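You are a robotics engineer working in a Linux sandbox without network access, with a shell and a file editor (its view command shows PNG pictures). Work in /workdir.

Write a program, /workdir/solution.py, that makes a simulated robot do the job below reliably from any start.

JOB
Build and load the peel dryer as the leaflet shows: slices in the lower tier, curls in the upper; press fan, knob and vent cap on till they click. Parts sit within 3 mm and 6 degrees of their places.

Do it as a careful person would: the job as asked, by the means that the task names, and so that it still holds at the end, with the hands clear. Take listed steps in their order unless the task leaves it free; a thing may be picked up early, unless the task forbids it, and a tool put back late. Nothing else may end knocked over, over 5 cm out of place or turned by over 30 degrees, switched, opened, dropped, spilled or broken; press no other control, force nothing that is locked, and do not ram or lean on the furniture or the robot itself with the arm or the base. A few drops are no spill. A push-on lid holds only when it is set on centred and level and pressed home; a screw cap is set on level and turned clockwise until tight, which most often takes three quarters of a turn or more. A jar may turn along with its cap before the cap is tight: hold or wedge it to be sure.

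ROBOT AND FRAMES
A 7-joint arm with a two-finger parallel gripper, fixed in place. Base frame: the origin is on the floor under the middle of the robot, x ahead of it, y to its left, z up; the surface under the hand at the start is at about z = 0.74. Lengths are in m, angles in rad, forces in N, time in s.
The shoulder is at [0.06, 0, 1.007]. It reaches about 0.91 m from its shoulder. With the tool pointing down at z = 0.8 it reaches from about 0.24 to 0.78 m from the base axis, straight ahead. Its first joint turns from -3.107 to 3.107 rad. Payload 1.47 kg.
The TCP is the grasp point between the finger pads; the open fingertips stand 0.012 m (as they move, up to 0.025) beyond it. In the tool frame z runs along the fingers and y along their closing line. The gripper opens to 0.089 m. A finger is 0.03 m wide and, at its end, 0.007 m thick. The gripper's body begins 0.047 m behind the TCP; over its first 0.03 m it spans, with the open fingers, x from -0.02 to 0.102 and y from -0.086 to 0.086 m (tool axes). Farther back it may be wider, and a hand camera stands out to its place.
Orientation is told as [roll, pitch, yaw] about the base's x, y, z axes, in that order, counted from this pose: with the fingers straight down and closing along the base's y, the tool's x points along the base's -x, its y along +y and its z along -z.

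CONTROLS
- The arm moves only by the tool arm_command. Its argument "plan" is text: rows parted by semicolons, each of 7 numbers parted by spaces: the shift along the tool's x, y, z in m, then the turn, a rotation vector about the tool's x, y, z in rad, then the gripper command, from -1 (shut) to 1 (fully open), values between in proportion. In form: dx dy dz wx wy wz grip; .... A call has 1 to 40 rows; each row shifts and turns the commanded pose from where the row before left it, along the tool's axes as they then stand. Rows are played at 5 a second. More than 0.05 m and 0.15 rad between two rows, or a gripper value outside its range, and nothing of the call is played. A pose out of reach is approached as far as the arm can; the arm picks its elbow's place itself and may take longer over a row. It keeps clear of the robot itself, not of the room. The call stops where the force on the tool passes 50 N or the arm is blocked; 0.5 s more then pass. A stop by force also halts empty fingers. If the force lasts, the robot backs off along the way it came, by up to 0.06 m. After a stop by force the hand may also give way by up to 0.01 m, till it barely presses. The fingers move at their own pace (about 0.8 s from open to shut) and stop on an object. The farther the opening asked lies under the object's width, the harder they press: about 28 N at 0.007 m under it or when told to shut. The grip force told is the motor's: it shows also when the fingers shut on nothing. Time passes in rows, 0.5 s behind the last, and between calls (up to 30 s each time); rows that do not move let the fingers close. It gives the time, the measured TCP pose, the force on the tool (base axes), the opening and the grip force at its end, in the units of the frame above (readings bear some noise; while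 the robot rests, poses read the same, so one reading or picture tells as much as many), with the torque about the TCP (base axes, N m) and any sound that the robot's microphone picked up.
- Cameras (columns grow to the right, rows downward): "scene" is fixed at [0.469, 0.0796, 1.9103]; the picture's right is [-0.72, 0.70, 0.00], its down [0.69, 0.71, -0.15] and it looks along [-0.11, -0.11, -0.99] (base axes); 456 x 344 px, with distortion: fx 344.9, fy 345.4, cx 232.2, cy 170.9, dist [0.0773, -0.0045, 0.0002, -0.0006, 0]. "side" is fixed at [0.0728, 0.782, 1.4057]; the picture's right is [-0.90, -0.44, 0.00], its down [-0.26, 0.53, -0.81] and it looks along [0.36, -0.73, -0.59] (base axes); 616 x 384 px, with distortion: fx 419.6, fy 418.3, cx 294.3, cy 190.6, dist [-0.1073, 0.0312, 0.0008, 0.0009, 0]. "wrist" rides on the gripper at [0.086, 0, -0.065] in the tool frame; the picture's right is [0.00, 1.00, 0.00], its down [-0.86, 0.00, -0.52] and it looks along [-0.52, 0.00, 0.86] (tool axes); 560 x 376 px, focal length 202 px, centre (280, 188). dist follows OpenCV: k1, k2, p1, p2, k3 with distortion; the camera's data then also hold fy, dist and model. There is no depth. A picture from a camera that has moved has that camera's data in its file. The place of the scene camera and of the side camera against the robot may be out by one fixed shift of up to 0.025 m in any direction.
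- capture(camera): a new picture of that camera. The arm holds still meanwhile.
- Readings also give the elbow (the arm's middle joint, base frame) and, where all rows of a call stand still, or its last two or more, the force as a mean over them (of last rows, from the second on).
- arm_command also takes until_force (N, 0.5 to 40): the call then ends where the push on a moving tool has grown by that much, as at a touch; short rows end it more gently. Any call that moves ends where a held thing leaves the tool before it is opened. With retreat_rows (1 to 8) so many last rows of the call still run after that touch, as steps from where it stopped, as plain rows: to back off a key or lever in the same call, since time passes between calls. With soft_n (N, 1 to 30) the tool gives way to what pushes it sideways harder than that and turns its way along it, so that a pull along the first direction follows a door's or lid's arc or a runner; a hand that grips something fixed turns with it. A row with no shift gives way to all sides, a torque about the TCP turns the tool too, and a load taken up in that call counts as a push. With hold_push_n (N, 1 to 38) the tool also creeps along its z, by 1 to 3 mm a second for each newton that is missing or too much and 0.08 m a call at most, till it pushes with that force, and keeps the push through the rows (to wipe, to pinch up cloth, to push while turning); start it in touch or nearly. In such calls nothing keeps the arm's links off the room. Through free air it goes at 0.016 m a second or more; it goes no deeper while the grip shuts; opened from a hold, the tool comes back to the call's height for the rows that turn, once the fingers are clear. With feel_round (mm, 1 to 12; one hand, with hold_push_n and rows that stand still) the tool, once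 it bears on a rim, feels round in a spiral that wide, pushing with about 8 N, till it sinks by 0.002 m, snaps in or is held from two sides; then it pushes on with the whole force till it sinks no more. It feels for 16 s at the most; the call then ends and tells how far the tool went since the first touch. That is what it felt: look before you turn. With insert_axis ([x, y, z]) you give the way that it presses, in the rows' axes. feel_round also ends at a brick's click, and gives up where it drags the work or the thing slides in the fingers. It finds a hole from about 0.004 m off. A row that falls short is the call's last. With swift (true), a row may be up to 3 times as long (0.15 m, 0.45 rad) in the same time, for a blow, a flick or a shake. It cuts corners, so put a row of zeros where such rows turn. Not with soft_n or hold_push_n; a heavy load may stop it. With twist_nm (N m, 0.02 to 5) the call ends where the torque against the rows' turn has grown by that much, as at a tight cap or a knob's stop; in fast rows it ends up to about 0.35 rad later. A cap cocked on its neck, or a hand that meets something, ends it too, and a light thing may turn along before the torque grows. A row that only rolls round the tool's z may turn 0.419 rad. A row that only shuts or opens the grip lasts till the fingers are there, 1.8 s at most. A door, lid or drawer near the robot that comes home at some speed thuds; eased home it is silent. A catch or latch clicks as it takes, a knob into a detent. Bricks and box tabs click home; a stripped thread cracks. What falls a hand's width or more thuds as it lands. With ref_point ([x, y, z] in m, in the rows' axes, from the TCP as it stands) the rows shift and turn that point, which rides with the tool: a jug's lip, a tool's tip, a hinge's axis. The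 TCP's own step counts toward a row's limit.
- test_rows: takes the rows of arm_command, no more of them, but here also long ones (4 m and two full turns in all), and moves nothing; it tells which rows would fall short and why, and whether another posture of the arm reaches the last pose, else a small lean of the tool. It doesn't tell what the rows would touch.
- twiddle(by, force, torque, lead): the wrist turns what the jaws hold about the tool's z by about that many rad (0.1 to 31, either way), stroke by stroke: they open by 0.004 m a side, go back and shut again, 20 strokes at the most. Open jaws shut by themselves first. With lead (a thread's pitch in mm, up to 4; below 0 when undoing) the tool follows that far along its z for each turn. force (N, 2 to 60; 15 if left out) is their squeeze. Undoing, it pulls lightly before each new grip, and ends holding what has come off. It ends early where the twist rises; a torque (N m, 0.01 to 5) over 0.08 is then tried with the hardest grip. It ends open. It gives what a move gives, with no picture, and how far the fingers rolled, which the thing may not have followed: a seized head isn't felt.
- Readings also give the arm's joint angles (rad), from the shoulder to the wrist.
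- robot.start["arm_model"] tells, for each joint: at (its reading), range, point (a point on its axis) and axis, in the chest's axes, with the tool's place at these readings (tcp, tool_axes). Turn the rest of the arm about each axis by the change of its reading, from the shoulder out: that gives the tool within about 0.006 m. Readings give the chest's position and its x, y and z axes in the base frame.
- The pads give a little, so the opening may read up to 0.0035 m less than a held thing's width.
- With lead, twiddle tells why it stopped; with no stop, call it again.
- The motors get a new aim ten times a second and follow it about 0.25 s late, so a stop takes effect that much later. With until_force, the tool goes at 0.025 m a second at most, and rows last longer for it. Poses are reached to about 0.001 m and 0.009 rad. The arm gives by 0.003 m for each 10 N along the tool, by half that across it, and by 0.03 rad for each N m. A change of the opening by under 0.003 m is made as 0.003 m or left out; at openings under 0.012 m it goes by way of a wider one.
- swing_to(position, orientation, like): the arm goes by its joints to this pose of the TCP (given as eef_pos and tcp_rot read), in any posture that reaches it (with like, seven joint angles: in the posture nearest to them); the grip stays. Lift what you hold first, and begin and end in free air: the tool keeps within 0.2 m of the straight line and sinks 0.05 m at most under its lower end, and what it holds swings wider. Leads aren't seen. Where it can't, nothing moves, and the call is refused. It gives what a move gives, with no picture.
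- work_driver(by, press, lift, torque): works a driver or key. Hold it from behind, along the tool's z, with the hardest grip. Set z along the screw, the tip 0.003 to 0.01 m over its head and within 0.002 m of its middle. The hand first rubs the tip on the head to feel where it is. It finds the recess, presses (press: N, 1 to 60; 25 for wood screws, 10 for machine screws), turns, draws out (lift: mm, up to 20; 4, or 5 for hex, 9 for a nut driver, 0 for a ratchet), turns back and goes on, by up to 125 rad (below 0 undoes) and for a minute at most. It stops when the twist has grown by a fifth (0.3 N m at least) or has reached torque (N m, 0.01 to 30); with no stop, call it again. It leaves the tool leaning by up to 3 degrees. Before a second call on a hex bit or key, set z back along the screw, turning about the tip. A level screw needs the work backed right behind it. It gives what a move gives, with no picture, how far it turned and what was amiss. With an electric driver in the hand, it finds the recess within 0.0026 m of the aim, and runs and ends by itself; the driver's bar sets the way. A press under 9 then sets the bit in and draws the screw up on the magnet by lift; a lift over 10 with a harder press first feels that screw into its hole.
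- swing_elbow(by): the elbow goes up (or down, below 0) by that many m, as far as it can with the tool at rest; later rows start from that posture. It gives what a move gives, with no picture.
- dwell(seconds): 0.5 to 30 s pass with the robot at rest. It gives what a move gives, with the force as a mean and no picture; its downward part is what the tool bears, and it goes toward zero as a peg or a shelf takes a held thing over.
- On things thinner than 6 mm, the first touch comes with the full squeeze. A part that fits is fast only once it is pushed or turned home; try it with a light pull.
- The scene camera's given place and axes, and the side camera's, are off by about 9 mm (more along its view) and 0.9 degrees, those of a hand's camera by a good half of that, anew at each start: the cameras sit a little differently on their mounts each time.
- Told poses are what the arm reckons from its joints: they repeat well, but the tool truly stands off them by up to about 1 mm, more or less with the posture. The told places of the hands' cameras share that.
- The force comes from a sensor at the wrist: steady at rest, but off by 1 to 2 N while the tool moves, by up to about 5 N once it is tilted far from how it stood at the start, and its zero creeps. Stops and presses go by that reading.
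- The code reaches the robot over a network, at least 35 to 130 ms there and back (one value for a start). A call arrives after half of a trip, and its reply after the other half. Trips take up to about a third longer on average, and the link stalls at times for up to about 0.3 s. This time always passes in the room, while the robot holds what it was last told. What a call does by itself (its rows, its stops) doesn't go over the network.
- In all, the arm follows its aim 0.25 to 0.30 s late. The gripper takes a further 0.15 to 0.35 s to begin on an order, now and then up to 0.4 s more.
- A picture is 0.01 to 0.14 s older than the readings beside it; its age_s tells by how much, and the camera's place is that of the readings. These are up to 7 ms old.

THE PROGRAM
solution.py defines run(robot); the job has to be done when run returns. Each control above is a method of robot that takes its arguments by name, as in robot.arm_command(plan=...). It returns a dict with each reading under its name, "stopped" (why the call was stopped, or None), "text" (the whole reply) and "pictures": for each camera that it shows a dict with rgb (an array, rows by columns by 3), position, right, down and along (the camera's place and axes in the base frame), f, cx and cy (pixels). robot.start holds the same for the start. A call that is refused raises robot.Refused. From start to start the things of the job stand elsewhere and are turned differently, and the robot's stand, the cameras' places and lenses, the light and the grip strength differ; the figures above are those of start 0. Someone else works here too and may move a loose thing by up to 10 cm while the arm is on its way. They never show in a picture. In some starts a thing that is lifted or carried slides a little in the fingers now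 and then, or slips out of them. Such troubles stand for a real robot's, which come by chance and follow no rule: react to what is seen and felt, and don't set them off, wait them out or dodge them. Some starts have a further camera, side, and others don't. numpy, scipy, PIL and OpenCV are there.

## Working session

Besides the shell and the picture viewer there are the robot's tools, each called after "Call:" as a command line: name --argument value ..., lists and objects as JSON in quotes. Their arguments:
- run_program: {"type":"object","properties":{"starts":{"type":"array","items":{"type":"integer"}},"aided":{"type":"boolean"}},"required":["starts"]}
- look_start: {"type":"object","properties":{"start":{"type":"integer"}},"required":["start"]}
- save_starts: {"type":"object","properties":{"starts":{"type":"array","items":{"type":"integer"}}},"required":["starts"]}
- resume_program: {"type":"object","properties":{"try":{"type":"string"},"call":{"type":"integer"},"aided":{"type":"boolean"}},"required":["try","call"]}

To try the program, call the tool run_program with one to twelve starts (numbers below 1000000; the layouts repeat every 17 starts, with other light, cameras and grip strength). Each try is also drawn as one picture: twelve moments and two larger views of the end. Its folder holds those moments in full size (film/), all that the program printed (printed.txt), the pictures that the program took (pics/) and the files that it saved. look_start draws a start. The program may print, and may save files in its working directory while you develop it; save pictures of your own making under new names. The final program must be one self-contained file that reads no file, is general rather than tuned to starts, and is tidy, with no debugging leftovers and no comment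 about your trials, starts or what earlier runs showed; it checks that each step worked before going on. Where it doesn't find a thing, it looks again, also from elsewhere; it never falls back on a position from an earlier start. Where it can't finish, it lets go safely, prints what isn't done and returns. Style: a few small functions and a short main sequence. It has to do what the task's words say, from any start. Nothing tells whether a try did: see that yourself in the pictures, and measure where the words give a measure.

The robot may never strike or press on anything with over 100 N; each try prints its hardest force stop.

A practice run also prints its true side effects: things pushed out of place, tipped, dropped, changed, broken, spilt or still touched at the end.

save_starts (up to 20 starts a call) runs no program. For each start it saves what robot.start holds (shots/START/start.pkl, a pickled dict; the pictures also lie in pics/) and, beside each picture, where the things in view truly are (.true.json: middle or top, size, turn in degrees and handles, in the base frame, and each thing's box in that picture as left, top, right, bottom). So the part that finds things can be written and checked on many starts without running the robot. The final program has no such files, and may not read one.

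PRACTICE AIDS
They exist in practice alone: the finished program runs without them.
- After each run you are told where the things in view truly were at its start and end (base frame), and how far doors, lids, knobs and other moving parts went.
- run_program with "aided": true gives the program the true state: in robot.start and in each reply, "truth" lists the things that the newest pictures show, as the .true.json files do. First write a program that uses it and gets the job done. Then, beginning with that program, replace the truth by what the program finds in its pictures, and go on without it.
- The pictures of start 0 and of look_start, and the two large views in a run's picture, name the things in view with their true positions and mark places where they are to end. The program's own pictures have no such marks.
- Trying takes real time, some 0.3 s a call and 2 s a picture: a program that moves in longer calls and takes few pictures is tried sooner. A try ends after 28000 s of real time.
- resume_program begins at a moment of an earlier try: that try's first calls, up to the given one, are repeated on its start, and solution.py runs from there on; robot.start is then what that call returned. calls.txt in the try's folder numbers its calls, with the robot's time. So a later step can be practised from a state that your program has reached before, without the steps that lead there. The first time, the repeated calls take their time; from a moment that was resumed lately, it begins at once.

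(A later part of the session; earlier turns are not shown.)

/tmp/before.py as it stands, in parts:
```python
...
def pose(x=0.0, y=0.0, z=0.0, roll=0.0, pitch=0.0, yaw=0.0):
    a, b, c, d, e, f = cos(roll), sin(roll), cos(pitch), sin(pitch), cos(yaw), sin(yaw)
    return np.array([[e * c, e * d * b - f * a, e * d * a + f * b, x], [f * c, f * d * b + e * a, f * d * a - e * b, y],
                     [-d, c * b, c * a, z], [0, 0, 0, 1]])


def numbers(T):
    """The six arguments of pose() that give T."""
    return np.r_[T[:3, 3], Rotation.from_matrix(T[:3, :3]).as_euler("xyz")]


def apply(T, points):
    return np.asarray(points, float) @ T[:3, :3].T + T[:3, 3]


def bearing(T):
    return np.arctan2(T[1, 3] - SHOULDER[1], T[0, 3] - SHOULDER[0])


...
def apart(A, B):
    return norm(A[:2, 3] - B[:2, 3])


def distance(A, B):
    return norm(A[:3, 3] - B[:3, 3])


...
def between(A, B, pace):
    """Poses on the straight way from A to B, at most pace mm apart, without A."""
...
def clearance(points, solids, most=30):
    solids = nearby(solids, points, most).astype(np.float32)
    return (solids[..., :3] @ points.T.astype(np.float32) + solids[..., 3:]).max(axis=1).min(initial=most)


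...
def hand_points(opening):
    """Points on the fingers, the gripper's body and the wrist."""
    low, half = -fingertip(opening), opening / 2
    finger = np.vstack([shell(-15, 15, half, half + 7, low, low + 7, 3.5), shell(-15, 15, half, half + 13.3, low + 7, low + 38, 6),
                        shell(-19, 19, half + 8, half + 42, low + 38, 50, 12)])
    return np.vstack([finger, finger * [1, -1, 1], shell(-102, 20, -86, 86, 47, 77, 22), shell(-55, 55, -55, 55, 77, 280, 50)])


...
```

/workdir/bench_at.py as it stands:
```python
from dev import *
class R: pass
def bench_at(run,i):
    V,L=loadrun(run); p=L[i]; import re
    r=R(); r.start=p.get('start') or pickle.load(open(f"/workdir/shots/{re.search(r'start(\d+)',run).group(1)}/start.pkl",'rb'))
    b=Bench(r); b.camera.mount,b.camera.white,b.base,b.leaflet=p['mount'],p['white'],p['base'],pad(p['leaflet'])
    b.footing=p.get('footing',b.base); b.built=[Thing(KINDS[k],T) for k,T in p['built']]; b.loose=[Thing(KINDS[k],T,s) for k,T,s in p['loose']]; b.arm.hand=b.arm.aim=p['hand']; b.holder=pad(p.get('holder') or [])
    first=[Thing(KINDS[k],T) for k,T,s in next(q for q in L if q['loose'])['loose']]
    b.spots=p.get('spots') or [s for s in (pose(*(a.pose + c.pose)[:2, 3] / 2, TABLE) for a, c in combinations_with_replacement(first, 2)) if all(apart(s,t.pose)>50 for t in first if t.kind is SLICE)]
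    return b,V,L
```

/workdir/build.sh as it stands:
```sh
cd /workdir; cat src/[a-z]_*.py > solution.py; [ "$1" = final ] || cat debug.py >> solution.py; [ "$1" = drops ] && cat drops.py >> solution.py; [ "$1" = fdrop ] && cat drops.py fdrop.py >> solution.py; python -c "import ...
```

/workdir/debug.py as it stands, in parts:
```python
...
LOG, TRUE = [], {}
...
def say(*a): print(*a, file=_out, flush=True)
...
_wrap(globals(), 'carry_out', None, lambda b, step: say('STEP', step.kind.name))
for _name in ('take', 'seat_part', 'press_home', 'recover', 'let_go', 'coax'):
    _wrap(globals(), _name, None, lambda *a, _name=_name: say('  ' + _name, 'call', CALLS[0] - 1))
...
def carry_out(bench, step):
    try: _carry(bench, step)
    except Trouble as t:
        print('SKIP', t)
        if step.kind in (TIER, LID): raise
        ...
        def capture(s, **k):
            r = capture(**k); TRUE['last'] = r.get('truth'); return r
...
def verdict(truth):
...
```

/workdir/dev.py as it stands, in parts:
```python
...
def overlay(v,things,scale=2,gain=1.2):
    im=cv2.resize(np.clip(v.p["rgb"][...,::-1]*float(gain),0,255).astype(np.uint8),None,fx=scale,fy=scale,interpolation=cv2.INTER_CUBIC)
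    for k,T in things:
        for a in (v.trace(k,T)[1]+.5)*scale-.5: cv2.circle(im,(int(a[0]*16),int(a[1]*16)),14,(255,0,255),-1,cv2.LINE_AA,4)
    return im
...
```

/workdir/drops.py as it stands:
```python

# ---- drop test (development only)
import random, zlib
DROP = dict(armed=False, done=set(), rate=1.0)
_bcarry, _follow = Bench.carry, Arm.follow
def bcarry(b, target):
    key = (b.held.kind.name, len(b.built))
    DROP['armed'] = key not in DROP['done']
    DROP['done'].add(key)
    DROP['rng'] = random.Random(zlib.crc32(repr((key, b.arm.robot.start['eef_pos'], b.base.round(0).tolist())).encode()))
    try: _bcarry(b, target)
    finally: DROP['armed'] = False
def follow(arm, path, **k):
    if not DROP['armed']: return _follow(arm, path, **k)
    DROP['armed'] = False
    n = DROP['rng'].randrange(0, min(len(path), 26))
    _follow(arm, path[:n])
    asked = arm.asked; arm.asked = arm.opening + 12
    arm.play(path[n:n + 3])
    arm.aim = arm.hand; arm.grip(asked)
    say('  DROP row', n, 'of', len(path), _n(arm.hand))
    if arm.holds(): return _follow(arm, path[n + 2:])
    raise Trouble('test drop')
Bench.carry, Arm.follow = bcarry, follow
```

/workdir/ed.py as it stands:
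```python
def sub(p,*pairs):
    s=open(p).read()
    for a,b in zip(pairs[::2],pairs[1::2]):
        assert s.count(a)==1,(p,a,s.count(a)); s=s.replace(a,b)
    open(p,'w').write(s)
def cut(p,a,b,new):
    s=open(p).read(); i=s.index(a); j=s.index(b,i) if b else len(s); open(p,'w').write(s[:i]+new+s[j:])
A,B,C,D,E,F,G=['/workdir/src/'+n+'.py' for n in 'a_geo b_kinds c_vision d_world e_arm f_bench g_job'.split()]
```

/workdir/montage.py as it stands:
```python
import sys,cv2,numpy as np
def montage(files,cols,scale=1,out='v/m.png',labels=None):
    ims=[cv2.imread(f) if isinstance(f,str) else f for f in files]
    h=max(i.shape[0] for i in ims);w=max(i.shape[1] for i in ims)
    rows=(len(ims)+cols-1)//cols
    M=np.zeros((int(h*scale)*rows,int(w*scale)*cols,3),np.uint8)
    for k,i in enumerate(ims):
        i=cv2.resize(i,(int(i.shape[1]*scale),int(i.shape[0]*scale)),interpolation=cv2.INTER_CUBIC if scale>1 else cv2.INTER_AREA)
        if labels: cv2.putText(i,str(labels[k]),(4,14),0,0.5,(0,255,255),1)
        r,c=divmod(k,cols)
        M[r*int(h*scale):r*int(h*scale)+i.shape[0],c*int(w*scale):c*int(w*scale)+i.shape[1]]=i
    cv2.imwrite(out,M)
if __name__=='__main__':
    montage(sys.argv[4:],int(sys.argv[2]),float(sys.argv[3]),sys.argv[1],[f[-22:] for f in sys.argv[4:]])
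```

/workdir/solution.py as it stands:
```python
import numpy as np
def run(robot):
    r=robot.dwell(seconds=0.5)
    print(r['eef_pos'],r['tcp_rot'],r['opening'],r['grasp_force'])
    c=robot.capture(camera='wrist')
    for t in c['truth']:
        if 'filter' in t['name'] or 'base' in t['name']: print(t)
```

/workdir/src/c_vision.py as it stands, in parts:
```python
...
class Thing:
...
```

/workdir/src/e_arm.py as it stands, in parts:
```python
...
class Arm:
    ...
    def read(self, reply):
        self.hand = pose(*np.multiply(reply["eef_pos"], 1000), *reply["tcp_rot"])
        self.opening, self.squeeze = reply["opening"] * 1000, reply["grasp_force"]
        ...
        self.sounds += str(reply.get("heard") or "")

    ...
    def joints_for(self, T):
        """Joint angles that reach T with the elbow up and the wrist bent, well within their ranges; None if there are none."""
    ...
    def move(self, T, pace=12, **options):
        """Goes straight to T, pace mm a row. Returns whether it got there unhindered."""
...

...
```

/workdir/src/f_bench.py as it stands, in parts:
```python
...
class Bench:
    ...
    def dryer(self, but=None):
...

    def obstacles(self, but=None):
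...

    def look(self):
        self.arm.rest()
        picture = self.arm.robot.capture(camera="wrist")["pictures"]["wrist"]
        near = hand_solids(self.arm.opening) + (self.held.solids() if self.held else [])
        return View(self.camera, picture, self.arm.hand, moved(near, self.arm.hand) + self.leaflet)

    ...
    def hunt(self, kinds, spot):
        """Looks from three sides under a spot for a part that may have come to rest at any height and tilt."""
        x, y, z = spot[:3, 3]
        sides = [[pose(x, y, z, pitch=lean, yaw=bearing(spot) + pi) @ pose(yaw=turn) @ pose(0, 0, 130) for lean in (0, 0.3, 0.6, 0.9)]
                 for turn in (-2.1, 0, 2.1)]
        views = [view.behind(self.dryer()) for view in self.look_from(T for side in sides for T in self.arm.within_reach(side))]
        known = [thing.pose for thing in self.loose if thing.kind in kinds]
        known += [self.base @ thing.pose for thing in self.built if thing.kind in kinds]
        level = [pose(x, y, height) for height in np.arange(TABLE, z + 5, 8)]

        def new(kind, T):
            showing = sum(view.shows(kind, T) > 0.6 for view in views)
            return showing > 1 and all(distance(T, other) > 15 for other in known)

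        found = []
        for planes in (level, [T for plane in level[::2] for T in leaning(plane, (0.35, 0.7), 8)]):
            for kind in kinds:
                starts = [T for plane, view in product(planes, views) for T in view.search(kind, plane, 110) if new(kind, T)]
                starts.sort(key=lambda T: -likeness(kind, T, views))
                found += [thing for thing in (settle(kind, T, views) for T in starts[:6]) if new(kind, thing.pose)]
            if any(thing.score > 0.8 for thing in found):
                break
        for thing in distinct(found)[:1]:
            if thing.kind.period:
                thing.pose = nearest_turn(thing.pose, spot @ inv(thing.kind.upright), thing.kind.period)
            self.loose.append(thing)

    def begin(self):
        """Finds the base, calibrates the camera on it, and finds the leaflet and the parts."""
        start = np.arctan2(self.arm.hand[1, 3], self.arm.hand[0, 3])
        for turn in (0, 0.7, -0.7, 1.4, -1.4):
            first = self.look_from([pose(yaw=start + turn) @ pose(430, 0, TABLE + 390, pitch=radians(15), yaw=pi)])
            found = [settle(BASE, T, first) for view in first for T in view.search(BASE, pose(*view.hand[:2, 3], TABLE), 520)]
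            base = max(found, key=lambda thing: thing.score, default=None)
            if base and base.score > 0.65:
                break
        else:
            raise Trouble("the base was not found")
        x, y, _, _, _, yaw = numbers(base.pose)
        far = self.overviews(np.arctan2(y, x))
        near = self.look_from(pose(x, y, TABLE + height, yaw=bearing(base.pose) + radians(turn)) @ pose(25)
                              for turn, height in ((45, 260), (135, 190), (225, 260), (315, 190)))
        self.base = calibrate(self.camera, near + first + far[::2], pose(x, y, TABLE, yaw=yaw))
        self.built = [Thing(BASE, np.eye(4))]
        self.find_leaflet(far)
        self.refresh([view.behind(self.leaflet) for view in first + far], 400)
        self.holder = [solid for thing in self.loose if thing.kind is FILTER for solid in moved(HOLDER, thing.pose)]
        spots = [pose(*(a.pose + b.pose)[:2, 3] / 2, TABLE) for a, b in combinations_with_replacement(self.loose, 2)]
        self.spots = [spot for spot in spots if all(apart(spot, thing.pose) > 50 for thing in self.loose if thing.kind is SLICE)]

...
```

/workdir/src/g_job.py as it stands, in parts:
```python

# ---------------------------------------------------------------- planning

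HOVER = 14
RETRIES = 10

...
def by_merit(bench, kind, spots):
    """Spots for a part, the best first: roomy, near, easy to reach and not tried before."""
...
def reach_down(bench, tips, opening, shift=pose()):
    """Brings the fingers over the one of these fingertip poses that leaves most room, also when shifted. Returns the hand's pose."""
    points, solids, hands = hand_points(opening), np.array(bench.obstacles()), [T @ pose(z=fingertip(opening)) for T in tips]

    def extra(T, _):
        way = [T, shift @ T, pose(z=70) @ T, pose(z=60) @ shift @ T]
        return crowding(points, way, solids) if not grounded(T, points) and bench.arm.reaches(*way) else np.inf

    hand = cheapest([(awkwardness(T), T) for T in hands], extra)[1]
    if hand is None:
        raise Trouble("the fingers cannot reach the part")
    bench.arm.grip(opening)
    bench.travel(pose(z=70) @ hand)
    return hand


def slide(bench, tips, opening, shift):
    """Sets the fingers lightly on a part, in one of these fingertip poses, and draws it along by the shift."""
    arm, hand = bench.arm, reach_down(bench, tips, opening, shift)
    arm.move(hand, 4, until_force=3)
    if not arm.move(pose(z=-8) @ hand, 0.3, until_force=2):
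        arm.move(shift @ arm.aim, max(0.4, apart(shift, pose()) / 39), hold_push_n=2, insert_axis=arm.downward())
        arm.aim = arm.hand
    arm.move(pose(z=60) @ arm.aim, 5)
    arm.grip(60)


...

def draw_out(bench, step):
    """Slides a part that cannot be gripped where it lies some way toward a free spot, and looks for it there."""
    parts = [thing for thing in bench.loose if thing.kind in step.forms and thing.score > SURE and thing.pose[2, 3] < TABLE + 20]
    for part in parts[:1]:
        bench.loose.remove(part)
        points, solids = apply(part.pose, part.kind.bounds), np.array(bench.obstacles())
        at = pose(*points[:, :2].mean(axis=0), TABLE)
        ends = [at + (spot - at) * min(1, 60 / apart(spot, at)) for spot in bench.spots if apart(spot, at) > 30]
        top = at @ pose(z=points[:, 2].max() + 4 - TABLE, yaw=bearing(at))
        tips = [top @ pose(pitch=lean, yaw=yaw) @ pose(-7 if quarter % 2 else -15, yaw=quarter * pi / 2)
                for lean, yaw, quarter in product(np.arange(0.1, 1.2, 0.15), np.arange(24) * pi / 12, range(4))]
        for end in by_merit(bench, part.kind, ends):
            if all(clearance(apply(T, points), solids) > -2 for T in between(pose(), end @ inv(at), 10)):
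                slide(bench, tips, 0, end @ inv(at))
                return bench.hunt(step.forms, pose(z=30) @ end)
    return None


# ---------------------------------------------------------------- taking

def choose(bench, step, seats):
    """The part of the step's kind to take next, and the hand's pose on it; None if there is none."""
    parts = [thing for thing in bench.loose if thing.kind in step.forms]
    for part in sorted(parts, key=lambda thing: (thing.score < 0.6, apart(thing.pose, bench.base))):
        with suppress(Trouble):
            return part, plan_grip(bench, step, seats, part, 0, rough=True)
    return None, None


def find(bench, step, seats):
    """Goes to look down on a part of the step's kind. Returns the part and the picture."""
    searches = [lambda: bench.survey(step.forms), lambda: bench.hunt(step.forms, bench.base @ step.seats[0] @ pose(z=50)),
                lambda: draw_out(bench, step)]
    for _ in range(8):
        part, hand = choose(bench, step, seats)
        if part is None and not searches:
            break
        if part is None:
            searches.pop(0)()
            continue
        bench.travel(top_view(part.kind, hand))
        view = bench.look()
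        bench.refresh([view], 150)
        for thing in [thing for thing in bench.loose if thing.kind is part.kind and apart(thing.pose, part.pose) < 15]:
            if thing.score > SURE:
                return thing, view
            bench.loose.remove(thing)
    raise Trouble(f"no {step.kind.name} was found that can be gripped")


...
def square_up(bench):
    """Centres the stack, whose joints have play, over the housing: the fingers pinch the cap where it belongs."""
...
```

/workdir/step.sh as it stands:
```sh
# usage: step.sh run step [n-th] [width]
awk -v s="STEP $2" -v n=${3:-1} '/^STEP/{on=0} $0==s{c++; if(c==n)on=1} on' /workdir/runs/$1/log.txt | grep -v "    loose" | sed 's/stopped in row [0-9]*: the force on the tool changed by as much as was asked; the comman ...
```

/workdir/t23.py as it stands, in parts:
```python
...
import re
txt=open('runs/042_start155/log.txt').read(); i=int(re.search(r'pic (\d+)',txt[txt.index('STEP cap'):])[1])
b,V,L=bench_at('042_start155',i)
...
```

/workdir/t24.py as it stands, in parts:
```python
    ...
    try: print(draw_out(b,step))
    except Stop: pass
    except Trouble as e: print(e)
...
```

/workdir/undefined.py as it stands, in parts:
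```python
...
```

```bash
cd /workdir && cat > e5.py <<'E'
from ed import *
cut(G,'def draw_out(','\n\n# ------','''def draw_out(bench, step):
    """Slides a part that cannot be gripped where it lies some way toward the other parts' places, and looks for it there."""
    parts = [thing for thing in bench.loose if thing.kind in step.forms and thing.score > SURE and thing.pose[2, 3] < TABLE + 20]
    if not parts:
        return
    bench.loose.remove(parts[0])
    points, solids = apply(parts[0].pose, parts[0].kind.bounds), np.array(bench.obstacles())
    at = pose(*points[:, :2].mean(axis=0), TABLE)
    top = at @ pose(z=points[:, 2].max() + 4 - TABLE, yaw=bearing(at))
    tips = [top @ pose(pitch=lean, yaw=yaw) @ pose(-7 if quarter % 2 else -15, yaw=quarter * pi / 2)
            for lean, yaw, quarter in product(np.arange(0.1, 1.2, 0.15), np.arange(24) * pi / 12, range(4))]
    headings = {0.4 * round(np.arctan2(*(spot - at)[1::-1, 3]) / 0.4) for spot in bench.spots if apart(spot, at) > 50}
    for end in by_merit(bench, step.kind, [at @ pose(60 * cos(heading), 60 * sin(heading)) for heading in headings]):
        with suppress(Trouble):
            if all(clearance(apply(T, points), solids) > -2 for T in between(pose(), end @ inv(at), 10)):
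                slide(bench, tips, 0, end @ inv(at))
                bench.hunt(step.forms, pose(z=30) @ end)
                return
''')
s=open(G).read().replace('''                return


# ------''','''                return


# ------'''); open(G,'w').write(s)
sub(G,'''    """Brings the fingers over the one of these fingertip poses that leaves most room, also when shifted. Returns the hand's pose."""''','''    """Brings the fingers over the one of these fingertip poses that leaves most room, shifted too. Returns the hand's pose there."""''')
E
python e5.py; sed -i 's/def sl(b,tips,op,shift): print(.shift.,shift\[:2,3\].round(),end=. .)/def sl(b,tips,op,shift): print(shift[:2,3].round(),end="")/; s/except Stop: pass/except Stop: print("   cpu",round(time.time()-t,1))/' t24.py; python t24.py; awk 'length>135{print FILENAME": "FNR" "length}' src/*.py; grep -n -B4 'taking$' src/g_job.py; grep -n "hunt \[" runs/042_start150/log.txt | head -3 | cut -c1-260
```

```text
[ 779.88764488 -275.61171556  747.34939782    0.33159153    0.09702752    0.04116342]
863 -241: [-57. -20.]travel to [ 853. -243.  855.  -40.    0.  103.] [-0.36  1.15  0.    0.82  0.63  0.66  0.57]
   cpu 1.2
880 -230: [-57. -20.][-60.  -4.][-60.   4.][-57.  20.]None
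900 -241: [-57. -20.][-60.  -4.][-60.   4.][-57.  20.]None
900 -300: [-57.  20.][-60.   4.][-60.  -4.][-57. -20.][-44.  41.][-25.  55.]None
863 -215: [-44. -41.][-57. -20.][-60.  -4.][-60.   4.]None
710 0: [-25. -55.][-44. -41.][-44.  41.][-25.  55.][-57. -20.][-57.  20.][-60.  -4.][-60.   4.][ -2. -60.][-2. 60.]None
700 60: [-25. -55.][-25.  55.]travel to [ 694.   68.  855.   40.    0. -145.] [ 0.28  0.58  0.    1.71 -0.95  0.85  0.31]
   cpu 3.2
[553.58910402  12.21494767 740.07003675   0.00051803   0.0000003   -1.61192477]
196-                bench.hunt(step.forms, pose(z=30) @ end)
197-                return
198-
199-
200:# ---------------------------------------------------------------- taking
369:    hunt [331.9, 367.8, 865.6] [('slice', [294.5, 302.4, 740.0, -0.0, 0.0, -0.0], 0.86)] TRUE [([404.0, 397.0, 816.0], 0), ([295.0, 301.0, 744.0], 180)]
531:    hunt [419.6, 441.5, 920.0] [] TRUE [([404.0, 399.0, 857.0], 0), ([409.0, 486.0, 857.0], 0)]
583:    hunt [449.2, 440.2, 897.4] [] TRUE [([404.0, 399.0, 857.0], 0), ([409.0, 486.0, 857.0], 0), ([562.0, 463.0, 751.0], 180), ([362.0, 444.0, 857.0], 0)]
```

```bash
cd /workdir && sed -i "s/for _name in ('take', 'seat_part', 'press_home', 'recover', 'let_go', 'coax'):/for _name in ('take', 'seat_part', 'press_home', 'recover', 'let_go', 'coax', 'draw_out', 'slide'):/" debug.py && sed -n '575,600p' runs/042_start150/log.txt | cut -c1-220; cat > x.py <<'E'
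def main(b):
    if b.footing is None: b.footing = b.base
    for t in b.built:
        for st in STEPS:
            for seat in st.seats:
                if st.kind is t.kind and np.allclose(seat, t.pose): t.pose = seat
    carry_out(b, STEPS[7]); say('END', verdict(TRUE['robot'].capture(camera='scene').get('truth')))
E
```

```text
    pic 109 call 598 t 1110.9 [80.9, 615.1, 1087.4, -0.2, 35.1, -97.7]
    pic 110 call 601 t 1113.7 [11.2, 439.8, 1087.0, 0.2, -0.0, -91.5]
    loose [('cap', 603, 265, 755, 16, 0.81), ('lid', 200, 781, 746, 4, 0.67), ('curl', 562, 463, 740, 0, 0.43), ('fallen curl', 362, 356, 751, 0, 0.36)]
   !! plan_grip there is no way to grip the fallen curl
   !! plan_grip there is no way to grip the curl
    pic 111 call 604 t 1130.2 [449.0, 439.8, 1027.2, -0.1, -0.1, 108.1]
    pic 112 call 607 t 1134.5 [449.2, 440.3, 1027.2, -0.1, -0.1, -131.7]
    pic 113 call 610 t 1138.8 [449.3, 440.3, 1027.1, 0.0, 0.1, -11.3]
    hunt [449.2, 440.2, 897.4] [] TRUE [([404.0, 399.0, 857.0], 0), ([409.0, 486.0, 857.0], 0), ([562.0, 463.0, 751.0], 180), ([362.0, 444.0, 857.0], 0)]
   !! plan_grip there is no way to grip the fallen curl
   !! plan_grip there is no way to grip the curl
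   !! take no curl was found that can be gripped
  recover call 610
  let_go call 610
      grip 47.5 -> 47.7 0.0
    pic 114 call 616 t 1177.4 [374.8, 403.1, 997.6, -0.1, 11.6, -127.8]
    pic 115 call 619 t 1179.9 [427.1, 469.8, 967.6, -0.1, 11.6, -127.8]
    track tier [0.3, -0.1, 0.0, -0.0, -0.0, 0.1] 0.79
  inspect 3 built; awry [] loose [] true [[-0.6, 0.7, -0.8], [-0.0, 0.8, -0.7], [1.0, 0.9, -0.5]]
    food curl [114, 115] [-29.8, 31.1] off truth [-0.1, 0.5] 0.76
    food curl [114, 115] [-30.9, -31.1] off truth [0.1, -1.1] 0.75
    food curl [114, 115] [30.3, -30.2] off truth [0.9, -0.9] 0.72
  take call 619
   !! plan_grip there is no way to grip the fallen curl
   !! plan_grip there is no way to grip the curl
    pic 116 call 622 t 1193.0 [437.1, 49.5, 1086.9, -0.1, 0.2, -173.6]
```

```bash
cd /workdir && cat > e6.py <<'E'
from ed import *
sub(F,'''    def begin(self):''','''    def recheck(self, kinds, things):
        """Strikes doubtful things from the list, and hunts for parts of these kinds where they seemed to be."""
        for thing in things:
            self.loose.remove(thing)
            self.hunt(kinds, pose(z=35) @ thing.pose @ thing.kind.upright)

    def begin(self):''','''    def look(self):''','''    def listed(self, kinds):
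        return [thing for thing in self.loose if thing.kind in kinds]

    def look(self):''','''[thing.pose for thing in self.loose if thing.kind in kinds]''','''[thing.pose for thing in self.listed(kinds)]''')
sub(G,'''            bench.loose.remove(part)
            bench.hunt(step.forms, pose(z=35) @ part.pose @ part.kind.upright)
''','''            bench.recheck(step.forms, [part])
''','''                lambda: draw_out(bench, step)]''','''                lambda: bench.recheck(step.forms, bench.listed(step.forms)), lambda: draw_out(bench, step)]''',
'''[thing for thing in bench.loose if thing.kind in step.forms and thing.score > SURE and thing.pose[2, 3] < TABLE + 20]''','''[thing for thing in bench.listed(step.forms) if thing.pose[2, 3] < TABLE + 20]''',
'''    parts = [thing for thing in bench.loose if thing.kind in step.forms]
    for part in sorted(parts, key=''','''    for part in sorted(bench.listed(step.forms), key=''','for _ in range(8):\n        part, hand = choose','for _ in range(10):\n        part, hand = choose')
E
python e6.py; python resume.py 042_start150 115 x.py; python undefined.py | head -3
```

```text
resume 042_start150 call 619
undefined set()
unused set()
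```

Call:
resume_program --try "042_start150" --call 619 --aided true

```text
start 150: the program ran to its end; ended at 3277 s after 824 calls; force stops 0; side effects: none; picture: runs/051_start150/film.png
truly, at the start (base frame, m): peel dryer base middle [0.394, 0.419, 0.776], turned -49.0 degrees; air filter middle [0.742, 0.203, 0.775], turned -45.0 degrees; fan guard middle [0.189, 0.473, 0.756], turned -45.0 degrees; drying tier middle [0.052, 0.64, 0.768], turned 84.0 degrees; mandarin slice middle [0.424, 0.231, 0.759], turned -45.0 degrees; mandarin slice middle [0.48, 0.175, 0.759], turned -45.0 degrees; mandarin slice middle [0.537, 0.118, 0.759], turned -45.0 degrees; mandarin slice middle [0.593, 0.062, 0.759], turned -45.0 degrees; drying tier middle [0.309, 0.593, 0.768], turned -45.0 degrees; peel curl middle [0.478, 0.302, 0.759], turned -160.0 degrees; peel curl middle [0.533, 0.225, 0.759], turned 47.0 degrees; peel curl middle [0.584, 0.188, 0.759], turned 154.0 degrees; peel curl middle [0.557, -0.019, 0.755], turned -56.0 degrees; dryer lid middle [0.2, 0.782, 0.757], turned -128.0 degrees; fan middle [0.697, 0.245, 0.758], turned -131.0 degrees; vent cap middle [0.607, 0.262, 0.758], turned -78.0 degrees
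truly, at the end (base frame, m): peel dryer base middle [0.394, 0.419, 0.776], turned -49.0 degrees; air filter middle [0.458, 0.383, 0.773], turned -48.0 degrees; fan guard middle [0.405, 0.441, 0.796], turned -49.0 degrees; drying tier middle [0.404, 0.442, 0.86], turned 41.0 degrees; mandarin slice middle [0.409, 0.485, 0.816], turned 10.0 degrees; mandarin slice middle [0.403, 0.398, 0.816], turned -4.0 degrees; mandarin slice middle [0.449, 0.438, 0.816], turned -63.0 degrees; mandarin slice middle [0.361, 0.444, 0.816], turned 85.0 degrees; drying tier middle [0.405, 0.441, 0.826], turned -49.0 degrees; peel curl middle [0.403, 0.396, 0.857], turned -73.0 degrees; peel curl middle [0.406, 0.486, 0.857], turned 116.0 degrees; peel curl middle [0.562, 0.463, 0.751], turned 157.0 degrees; peel curl middle [0.362, 0.443, 0.857], turned -60.0 degrees; dryer lid middle [0.2, 0.782, 0.757], turned -128.0 degrees; fan middle [0.406, 0.441, 0.775], turned -59.0 degrees; vent cap middle [0.607, 0.262, 0.758], turned -78.0 degrees
Trying again: no curl was found that can be gripped.
Trying again: no curl was found that can be gripped.
Trying again: no curl was found that can be gripped.
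Trying again: no curl was found that can be gripped.
Trying again: no curl was found that can be gripped.
Trying again: no curl was found that can be gripped.
Trying again: no curl was found that can be gripped.
Trying again: no curl was found that can be gripped.
Trying again: no curl was found that can be gripped.
Trying again: no curl was found that can be gripped.
Trying again: there is no way to grip the curl.
Trying again: no curl was found that can be gripped.
SKIP the curl could not be fitted
```

```bash
cd /workdir; grep -vE '^\s+(pic|food|track|grip [0-9])' runs/051_start150/log.txt | cut -c1-230 | head -50
```

```text
STEP curl
  take call 1
   !! plan_grip there is no way to grip the fallen curl
   !! plan_grip there is no way to grip the curl
    loose [('cap', 603, 265, 755, 16, 0.91), ('lid', 200, 781, 746, 4, 0.69), ('curl', 562, 463, 740, 0, 0.57), ('fallen curl', 362, 356, 751, 0, 0.36)]
   !! plan_grip there is no way to grip the fallen curl
   !! plan_grip there is no way to grip the curl
    hunt [449.2, 440.2, 897.4] [('curl', [408.8, 485.5, 845.3, 0.0, -0.0, -0.0], 0.78)] TRUE []
    grip plan [0.0, -9.1, 34.7, -0.0, -10.0, -90.0] part [408.8, 485.5, 845.3, 0.0, -0.0, -0.0] cpu 4.1
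    loose [('cap', 605, 268, 756, 17, 0.8), ('curl', 409, 485, 845, 0, 0.74), ('curl', 562, 463, 740, 0, 0.69)]
    grip plan [0.0, -9.1, 34.7, -0.0, -10.0, -90.0] part [408.8, 485.5, 845.3, 0.0, -0.0, -0.0] cpu 3.3
    grip plan [0.0, -9.1, 32.7, 0.0, -10.0, -90.0] part [408.7, 486.0, 846.8, 0.0, 0.0, -0.0] cpu 2.5
      move (2.5,) {'until_force': 5} True left [-0.1, -0.4, 0.3] F [-0.8, 0.1, -0.1]
  seat_part call 36
      drift [-0.0, 0.4, -0.2] [-0.02, 0.0, 0.03, -0.0, -0.01, 0.0, 0.01]
    held [0.0, -0.0, -0.0] [-0.0, -0.4, 0.0] 0.61 open 38.7 2.9 true 
      move (5,) {'until_force': 4} True left [0.4, -0.3, -0.5] F [-1.0, 0.1, 0.1]
    held [0.0, -0.0, -0.0] [-0.1, 0.0, 0.0] 0.62 open 38.7 3.5 true 
      move (2,) {'until_force': 3} True left [0.5, 0.1, -0.2] F [-0.9, 0.4, 0.2]
      move (0.6,) {'until_force': 3} True left [0.6, 0.2, 0.3] F [-0.7, 0.3, 0.3]
    lower 0 True [-0.6, -0.4, 2.7, -0.2, 0.0, -0.1]
  let_go call 45
  inspect 3 built; awry [] loose [] true ['', '', '']
  take call 54
   !! plan_grip there is no way to grip the curl
   !! plan_grip there is no way to grip the fallen curl
    loose [('cap', 607, 263, 749, 0, 0.81), ('lid', 200, 781, 746, 4, 0.68), ('curl', 562, 463, 740, 0, 0.55), ('fallen curl', 362, 356, 751, 0, 0.36)]
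   !! plan_grip there is no way to grip the fallen curl
   !! plan_grip there is no way to grip the curl
    hunt [449.4, 440.0, 897.1] [] TRUE []
   !! plan_grip there is no way to grip the fallen curl
   !! plan_grip there is no way to grip the curl
    hunt [562.0, 463.2, 774.8] [('curl', [561.8, 463.2, 739.9, 0.0, -0.0, 0.0], 0.78)] TRUE []
    hunt [354.9, 363.7, 805.9] [] TRUE []
   !! plan_grip there is no way to grip the curl
  draw_out call 102
  slide call 102
      heard None stopped stopped in row 14: the force on the tool changed by as much as was asked; the commanded pose now lies on the row's line, as far along as the tool got [-0.5, -0.7, 0.1] [0.09, -0.07, 0.0]
      move (4,) {'until_force': 3} False left [0.0, -0.1, -24.2] F [-0.5, -0.7, 0.1]
      heard None stopped stopped in row 7: the force on the tool changed by as much as was asked; the commanded pose now lies on the row's line, as far along as the tool got [-0.4, -0.2, 0.5] [0.01, -0.03, -0.01]
      move (0.3,) {'until_force': 2} False left [0.2, 0.1, -31.9] F [-0.4, -0.2, 0.5]
      move (np.float64(1.5384615384615383),) {'hold_push_n': 2, 'insert_axis': [0.0019999986666669333, 0.5243901826818563, 0.8514757402957659]} True left [0.5, -0.8, 33.8] F [-0.5, -0.1, 0.1]
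    hunt [560.0, 403.3, 770.0] [('curl', [562.0, 463.6, 739.7, 0.0, 0.0, 0.0], 0.75)] TRUE []
   !! plan_grip there is no way to grip the curl
   !! take no curl was found that can be gripped
  recover call 122
  let_go call 122
  inspect 3 built; awry [] loose [] true ['', '', '']
  take call 131
   !! plan_grip there is no way to grip the curl
```

```bash
cd /workdir && grep -A9 'slide call' runs/051_start150/log.txt | grep -E 'slide|move|hunt|!!' | cut -c1-200 | head -40; cat > t26.py <<'E'
from bench_at import *
import dev,re
txt=open('runs/051_start150/log.txt').read(); i=int(re.findall(r'pic (\d+)',txt[:txt.index('draw_out call 102')])[-1])
b,V,L=bench_at('051_start150',i); b.spots=L[i]['spots']
print('base',numbers(b.base).round(2)); S=b.leaflet[0]; print(S[:6].round(3))
class Stop(Exception): pass
def trav(T):
    T=pose(z=-70)@T
    print('hand',(numbers(T)*[1,1,1,57.3,57.3,57.3]).round(),b.arm.joints_for(T).round(2))
    for z in (0,24): print([round(float(clearance(apply(pose(z=z)@T,hand_points(0)),s,99)),1) for s in (b.leaflet,b.dryer())])
    raise Stop
b.travel=trav; b.arm.grip=lambda o:None
b.loose=[t for t in b.loose if 'curl' not in t.kind.name]+[Thing(CURL,pose(561.8,463.2,740),.8)]
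try: draw_out(b,STEPS[7])
except Stop: pass
montage([overlay(V[k],[],1) for k in range(i-5,i-2)],'o.png',3) if 0 else cv2.imwrite('o.png',np.hstack([overlay(V[k],[],1) for k in range(i-5,i-2)]))
E
python t26.py
```

```text
  slide call 102
      move (4,) {'until_force': 3} False left [0.0, -0.1, -24.2] F [-0.5, -0.7, 0.1]
      move (0.3,) {'until_force': 2} False left [0.2, 0.1, -31.9] F [-0.4, -0.2, 0.5]
      move (np.float64(1.5384615384615383),) {'hold_push_n': 2, 'insert_axis': [0.0019999986666669333, 0.5243901826818563, 0.8514757402957659]} True left [0.5, -0.8, 33.8] F [-0.5, -0.1, 0.1]
  slide call 168
      move (4,) {'until_force': 3} False left [-1.4, -0.2, -23.5] F [-0.2, -0.5, 0.3]
      move (0.3,) {'until_force': 2} False left [-0.6, 0.0, -31.5] F [0.4, -0.7, 1.2]
      move (np.float64(1.5384615384615383),) {'hold_push_n': 2, 'insert_axis': [0.002999995500002025, 0.5209787912357778, 0.8535643497179974]} True left [0.4, -0.5, 28.3] F [-0.5, -0.6, 0.0]
  slide call 233
      move (4,) {'until_force': 3} False left [-1.1, 0.7, -22.5] F [-0.8, -0.5, 0.0]
      move (0.3,) {'until_force': 2} False left [-0.6, 0.6, -30.6] F [-0.2, -0.6, 0.4]
      move (np.float64(1.5384615384615383),) {'hold_push_n': 2, 'insert_axis': [0.004999979166692708, 0.5226806953539093, 0.852513865525181]} True left [0.5, -1.3, 35.3] F [-0.7, 0.0, 0.1]
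  slide call 298
      move (4,) {'until_force': 3} False left [-1.3, -0.1, -22.6] F [-0.1, -0.7, 0.3]
      move (0.3,) {'until_force': 2} False left [0.0, -0.1, -30.8] F [-0.7, -0.3, 0.3]
      move (np.float64(1.5384615384615383),) {'hold_push_n': 2, 'insert_axis': [0.010999778168008754, 0.5226556066721686, 0.8524729448459945]} True left [0.0, -0.4, 29.0] F [-0.7, -0.1, 0.1]
  slide call 363
      move (4,) {'until_force': 3} False left [-0.6, -0.3, -23.6] F [-0.8, 0.1, 0.2]
      move (0.3,) {'until_force': 2} False left [-0.6, -0.1, -31.1] F [-0.6, 0.1, 0.9]
      move (np.float64(1.5384615384615383),) {'hold_push_n': 2, 'insert_axis': [0.0009999998333333417, 0.5192726988072951, 0.8546080179086325]} True left [0.0, 0.1, 29.4] F [-0.8, 0.0, 0.2]
  slide call 428
      move (4,) {'until_force': 3} False left [-1.0, 0.2, -22.1] F [0.2, -2.1, 0.2]
      move (0.3,) {'until_force': 2} False left [-0.6, 0.2, -30.5] F [0.0, -1.1, 0.4]
      move (np.float64(1.5384615384615383),) {'hold_push_n': 2, 'insert_axis': [0.004999979166692708, 0.5209746233985015, 0.8535575211918187]} True left [0.2, -1.3, 35.0] F [-0.9, -0.9, -0.1]
  slide call 493
      move (4,) {'until_force': 3} False left [-0.9, 0.1, -22.9] F [-0.4, -0.9, 0.0]
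      move (0.3,) {'until_force': 2} False left [-0.1, 0.1, -31.0] F [-0.6, -1.0, 0.0]
      move (np.float64(1.5384615384615383),) {'hold_push_n': 2, 'insert_axis': [0.008999878500492074, 0.5192519280308915, 0.8545738338044163]} True left [0.0, -1.3, 29.8] F [-0.6, -0.6, 0.3]
  slide call 558
      move (4,) {'until_force': 3} False left [-0.3, 0.0, -23.8] F [-0.1, -0.6, 0.4]
      move (0.3,) {'until_force': 2} False left [-0.6, 0.4, -31.3] F [0.3, -0.8, 0.4]
      move (np.float64(1.5384615384615383),) {'hold_push_n': 2, 'insert_axis': [0.0019999986666669333, 0.5192719198981819, 0.8546067359964988]} True left [-0.2, -1.2, 33.6] F [-0.7, -0.7, 0.3]
  slide call 586
      move (4,) {'until_force': 3} True left [0.5, 0.3, -0.1] F [-0.2, -0.6, 0.6]
      move (0.3,) {'until_force': 2} False left [0.3, 0.3, -3.8] F [-0.4, -1.3, 1.6]
      move (0.4,) {'hold_push_n': 2, 'insert_axis': [-0.003999989333341867, -0.0039999573334698665, 0.9999840000853332]} True left [0.5, -0.1, 0.3] F [0.4, -0.9, 2.8]
  slide call 636
      move (4,) {'until_force': 3} False left [0.3, -0.7, -25.1] F [-0.4, -0.6, 0.3]
      move (0.3,) {'until_force': 2} False left [-0.8, -0.2, -31.7] F [-0.4, -0.6, 0.1]
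      move (np.float64(1.5384615384615383),) {'hold_push_n': 2, 'insert_axis': [0.0019999986666669333, 0.520980093687206, 0.8535664836361626]} True left [0.2, -0.2, 33.8] F [-0.2, -0.6, 0.1]
base [405.66 442.63 740.15  -0.    -0.    -0.85]
[[  -0.653    0.758    0.004 -352.858]
 [  -0.007   -0.011    1.    -989.83 ]
 [  -0.757   -0.653   -0.013  759.558]
 [   0.653   -0.758   -0.004  -67.142]
 [   0.007    0.011   -1.     729.83 ]
 [   0.757    0.653    0.013 -959.558]]
hand [560. 457. 789. -32.   0. 163.] [0.72 0.71 0.   1.71 0.87 0.36 0.25]
[9.7, 3.5]
[19.1, 3.5]
```

View /workdir/o.png

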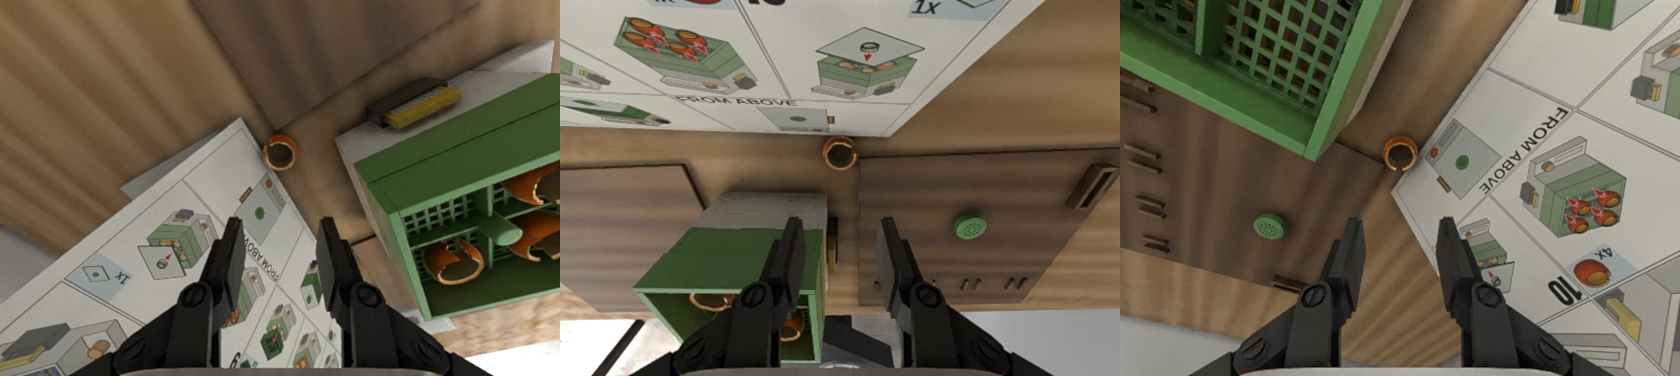

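```bash
cd /workdir && python - <<'E'
from ed import *
sub(G,'''    if not arm.move(pose(z=-8) @ hand, 0.3, until_force=2):''','''    if distance(arm.hand, hand) < 8 and not arm.move(pose(z=-8) @ hand, 0.3, until_force=2):''')
E
sh build.sh; python undefined.py
```

```text
undefined set()
unused set()
```

Call:
run_program --starts '[189,192]' --aided true

```text
start 189: the program ran to its end; ended at 1061 s after 630 calls; force stops 0; side effects: none; picture: runs/052_start189/film.png
truly, at the start (base frame, m): peel dryer base middle [0.53, 0.006, 0.776], turned -92.0 degrees; air filter middle [0.618, -0.381, 0.775], turned -90.0 degrees; fan guard middle [0.372, 0.197, 0.756], turned -10.0 degrees; drying tier middle [0.394, 0.438, 0.768], turned 25.0 degrees; mandarin slice middle [0.413, -0.136, 0.759], turned -90.0 degrees; mandarin slice middle [0.413, -0.216, 0.759], turned -90.0 degrees; mandarin slice middle [0.413, -0.296, 0.759], turned -90.0 degrees; mandarin slice middle [0.413, -0.376, 0.759], turned -90.0 degrees; drying tier middle [0.589, 0.209, 0.768], turned -90.0 degrees; peel curl middle [0.549, -0.211, 0.759], turned -79.0 degrees; peel curl middle [0.351, -0.329, 0.759], turned -85.0 degrees; peel curl middle [0.49, -0.277, 0.759], turned 70.0 degrees; peel curl middle [0.491, -0.363, 0.759], turned -163.0 degrees; dryer lid middle [0.635, 0.394, 0.759], turned 77.0 degrees; fan middle [0.562, -0.14, 0.758], turned 7.0 degrees; vent cap middle [0.782, -0.281, 0.75], turned 97.0 degrees
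truly, at the end (base frame, m): peel dryer base middle [0.53, 0.005, 0.776], turned -92.0 degrees; air filter middle [0.551, -0.066, 0.773], turned -92.0 degrees; fan guard middle [0.555, 0.012, 0.796], turned -3.0 degrees; drying tier middle [0.555, 0.012, 0.86], turned -2.0 degrees; mandarin slice middle [0.587, 0.041, 0.816], turned -16.0 degrees; mandarin slice middle [0.584, -0.019, 0.816], turned -106.0 degrees; mandarin slice middle [0.522, -0.018, 0.816], turned -48.0 degrees; mandarin slice middle [0.524, 0.044, 0.816], turned -107.0 degrees; drying tier middle [0.554, 0.012, 0.826], turned -92.0 degrees; peel curl middle [0.587, 0.043, 0.857], turned -6.0 degrees; peel curl middle [0.526, 0.043, 0.857], turned -87.0 degrees; peel curl middle [0.521, -0.017, 0.857], turned 143.0 degrees; peel curl middle [0.585, -0.019, 0.857], turned -166.0 degrees; dryer lid middle [0.555, 0.013, 0.885], turned -2.0 degrees; fan middle [0.554, 0.013, 0.775], turned 95.0 degrees; vent cap middle [0.555, 0.013, 0.897], turned 95.0 degrees
The dryer is built and loaded.
real 972 cpu 115 pics 112

start 192: the program ran to its end; ended at 1276 s after 757 calls; force stops 0; side effects: none; picture: runs/052_start192/film.png
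truly, at the start (base frame, m): peel dryer base middle [0.372, 0.326, 0.776], turned -44.0 degrees; air filter middle [0.742, 0.132, 0.775], turned -45.0 degrees; fan guard middle [0.175, 0.373, 0.756], turned -148.0 degrees; drying tier middle [0.066, 0.514, 0.768], turned -44.0 degrees; mandarin slice middle [0.424, 0.161, 0.759], turned -45.0 degrees; mandarin slice middle [0.48, 0.104, 0.759], turned -45.0 degrees; mandarin slice middle [0.537, 0.047, 0.759], turned -45.0 degrees; mandarin slice middle [0.593, -0.009, 0.759], turned -45.0 degrees; drying tier middle [0.307, 0.516, 0.768], turned -44.0 degrees; peel curl middle [0.394, 0.07, 0.755], turned 24.0 degrees; peel curl middle [0.532, 0.166, 0.759], turned 82.0 degrees; peel curl middle [0.601, 0.094, 0.759], turned 128.0 degrees; peel curl middle [0.694, 0.083, 0.759], turned -168.0 degrees; dryer lid middle [0.234, 0.688, 0.759], turned 155.0 degrees; fan middle [0.818, 0.288, 0.75], turned -123.0 degrees; vent cap middle [0.716, 0.282, 0.75], turned -117.0 degrees
truly, at the end (base frame, m): peel dryer base middle [0.372, 0.326, 0.776], turned -44.0 degrees; air filter middle [0.439, 0.295, 0.773], turned -44.0 degrees; fan guard middle [0.383, 0.349, 0.796], turned -133.0 degrees; drying tier middle [0.384, 0.349, 0.86], turned -44.0 degrees; mandarin slice middle [0.384, 0.392, 0.816], turned 61.0 degrees; mandarin slice middle [0.427, 0.35, 0.816], turned -58.0 degrees; mandarin slice middle [0.34, 0.348, 0.816], turned -44.0 degrees; mandarin slice middle [0.386, 0.305, 0.816], turned 46.0 degrees; drying tier middle [0.384, 0.349, 0.826], turned -44.0 degrees; peel curl middle [0.384, 0.305, 0.857], turned -69.0 degrees; peel curl middle [0.383, 0.393, 0.857], turned 158.0 degrees; peel curl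 middle [0.427, 0.35, 0.857], turned 117.0 degrees; peel curl middle [0.34, 0.347, 0.857], turned 148.0 degrees; dryer lid middle [0.383, 0.349, 0.885], turned 136.0 degrees; fan middle [0.383, 0.349, 0.775], turned 46.0 degrees; vent cap middle [0.383, 0.349, 0.897], turned -39.0 degrees
Trying again: the part slipped out of the fingers.
Trying again: the part slipped out of the fingers.
Trying again: the fingers missed the slice.
Trying again: the fingers missed the slice.
Trying again: the part slipped out of the fingers.
The dryer is built and loaded.
real 1143 cpu 138 pics 137
```

```bash
cd /workdir; grep -h ^END runs/052_*/log.txt; sh step.sh 052_start189 cap | head -5 | cut -c1-150; cat > x.py <<'E'
def main(b):
    b.arm.aim = b.arm.hand
    for t in b.built:
        for st in STEPS:
            for seat in st.seats:
                if st.kind is t.kind and np.allclose(seat, t.pose): t.pose = seat
    global RETRIES; RETRIES = 3
    carry_out(b, STEPS[9]); square_up(b); say('END', verdict(TRUE['robot'].capture(camera='scene').get('truth')))
E
i=$(sh step.sh 052_start189 cap | grep -o 'pic [0-9]*' | sed -n 2p | cut -d' ' -f2); python resume.py 052_start189 $i x.py
```

```text
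END filter 0.7; fan 0.9; guard 0.8; tier 0.3 0.8; slice 1.3/1.3 0.9/1.1 0.3/0.1 0.4/0.1; curl 1.2/1.1 2.0/1.4 1.4/2.1 1.2/1.1; lid 1.1; cap 1.1
END filter 1.0; fan 0.2; guard 0.2; tier 1.1 1.1; slice 2.0/1.1 0.5/0.9 0.9/0.3 2.3/1.2; curl 0.3/0.8 0.9/0.3 0.5/0.9 1.4/1.2; lid 0.2; cap 0.2
STEP cap
  take call 581
    grip plan [-3.8,5.2,38.1,12.2,30.6,-173.8] part [776.9,-278.0,745.3,10.5,11.1,0.0] cpu 0.8
    pic 106 call 584 t 985.2 [682.4,-280.1,907.3,-0.1,19.8,-179.8]
      grip 54 -> 54.4 0.1
resume 052_start189 call 588
```

Call:
resume_program --try "047_start189" --call 573 --aided true

```text
start 189: the program ran to its end; ended at 1394 s after 164 calls; force stops 0; side effects: none; picture: runs/053_start189/film.png
truly, at the start (base frame, m): peel dryer base middle [0.53, 0.006, 0.776], turned -92.0 degrees; air filter middle [0.618, -0.381, 0.775], turned -90.0 degrees; fan guard middle [0.372, 0.197, 0.756], turned -10.0 degrees; drying tier middle [0.394, 0.438, 0.768], turned 25.0 degrees; mandarin slice middle [0.413, -0.136, 0.759], turned -90.0 degrees; mandarin slice middle [0.413, -0.216, 0.759], turned -90.0 degrees; mandarin slice middle [0.413, -0.296, 0.759], turned -90.0 degrees; mandarin slice middle [0.413, -0.376, 0.759], turned -90.0 degrees; drying tier middle [0.589, 0.209, 0.768], turned -90.0 degrees; peel curl middle [0.549, -0.211, 0.759], turned -79.0 degrees; peel curl middle [0.351, -0.329, 0.759], turned -85.0 degrees; peel curl middle [0.49, -0.277, 0.759], turned 70.0 degrees; peel curl middle [0.491, -0.363, 0.759], turned -163.0 degrees; dryer lid middle [0.635, 0.394, 0.759], turned 77.0 degrees; fan middle [0.562, -0.14, 0.758], turned 7.0 degrees; vent cap middle [0.782, -0.281, 0.75], turned 97.0 degrees
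truly, at the end (base frame, m): peel dryer base middle [0.53, 0.005, 0.776], turned -92.0 degrees; air filter middle [0.551, -0.065, 0.773], turned -92.0 degrees; fan guard middle [0.555, 0.013, 0.796], turned -2.0 degrees; drying tier middle [0.554, 0.013, 0.86], turned -2.0 degrees; mandarin slice middle [0.585, 0.042, 0.816], turned -17.0 degrees; mandarin slice middle [0.583, -0.02, 0.816], turned -106.0 degrees; mandarin slice middle [0.522, -0.018, 0.816], turned -48.0 degrees; mandarin slice middle [0.523, 0.044, 0.816], turned -107.0 degrees; drying tier middle [0.554, 0.012, 0.826], turned -92.0 degrees; peel curl middle [0.521, -0.017, 0.857], turned -7.0 degrees; peel curl middle [0.524, 0.044, 0.857], turned -87.0 degrees; peel curl middle [0.585, 0.042, 0.857], turned 142.0 degrees; peel curl middle [0.583, -0.019, 0.857], turned -166.0 degrees; dryer lid middle [0.554, 0.013, 0.885], turned -2.0 degrees; fan middle [0.554, 0.013, 0.775], turned 94.0 degrees; vent cap middle [0.554, 0.013, 0.897], turned -101.0 degrees
Trying again: no cap was found that can be gripped.
```

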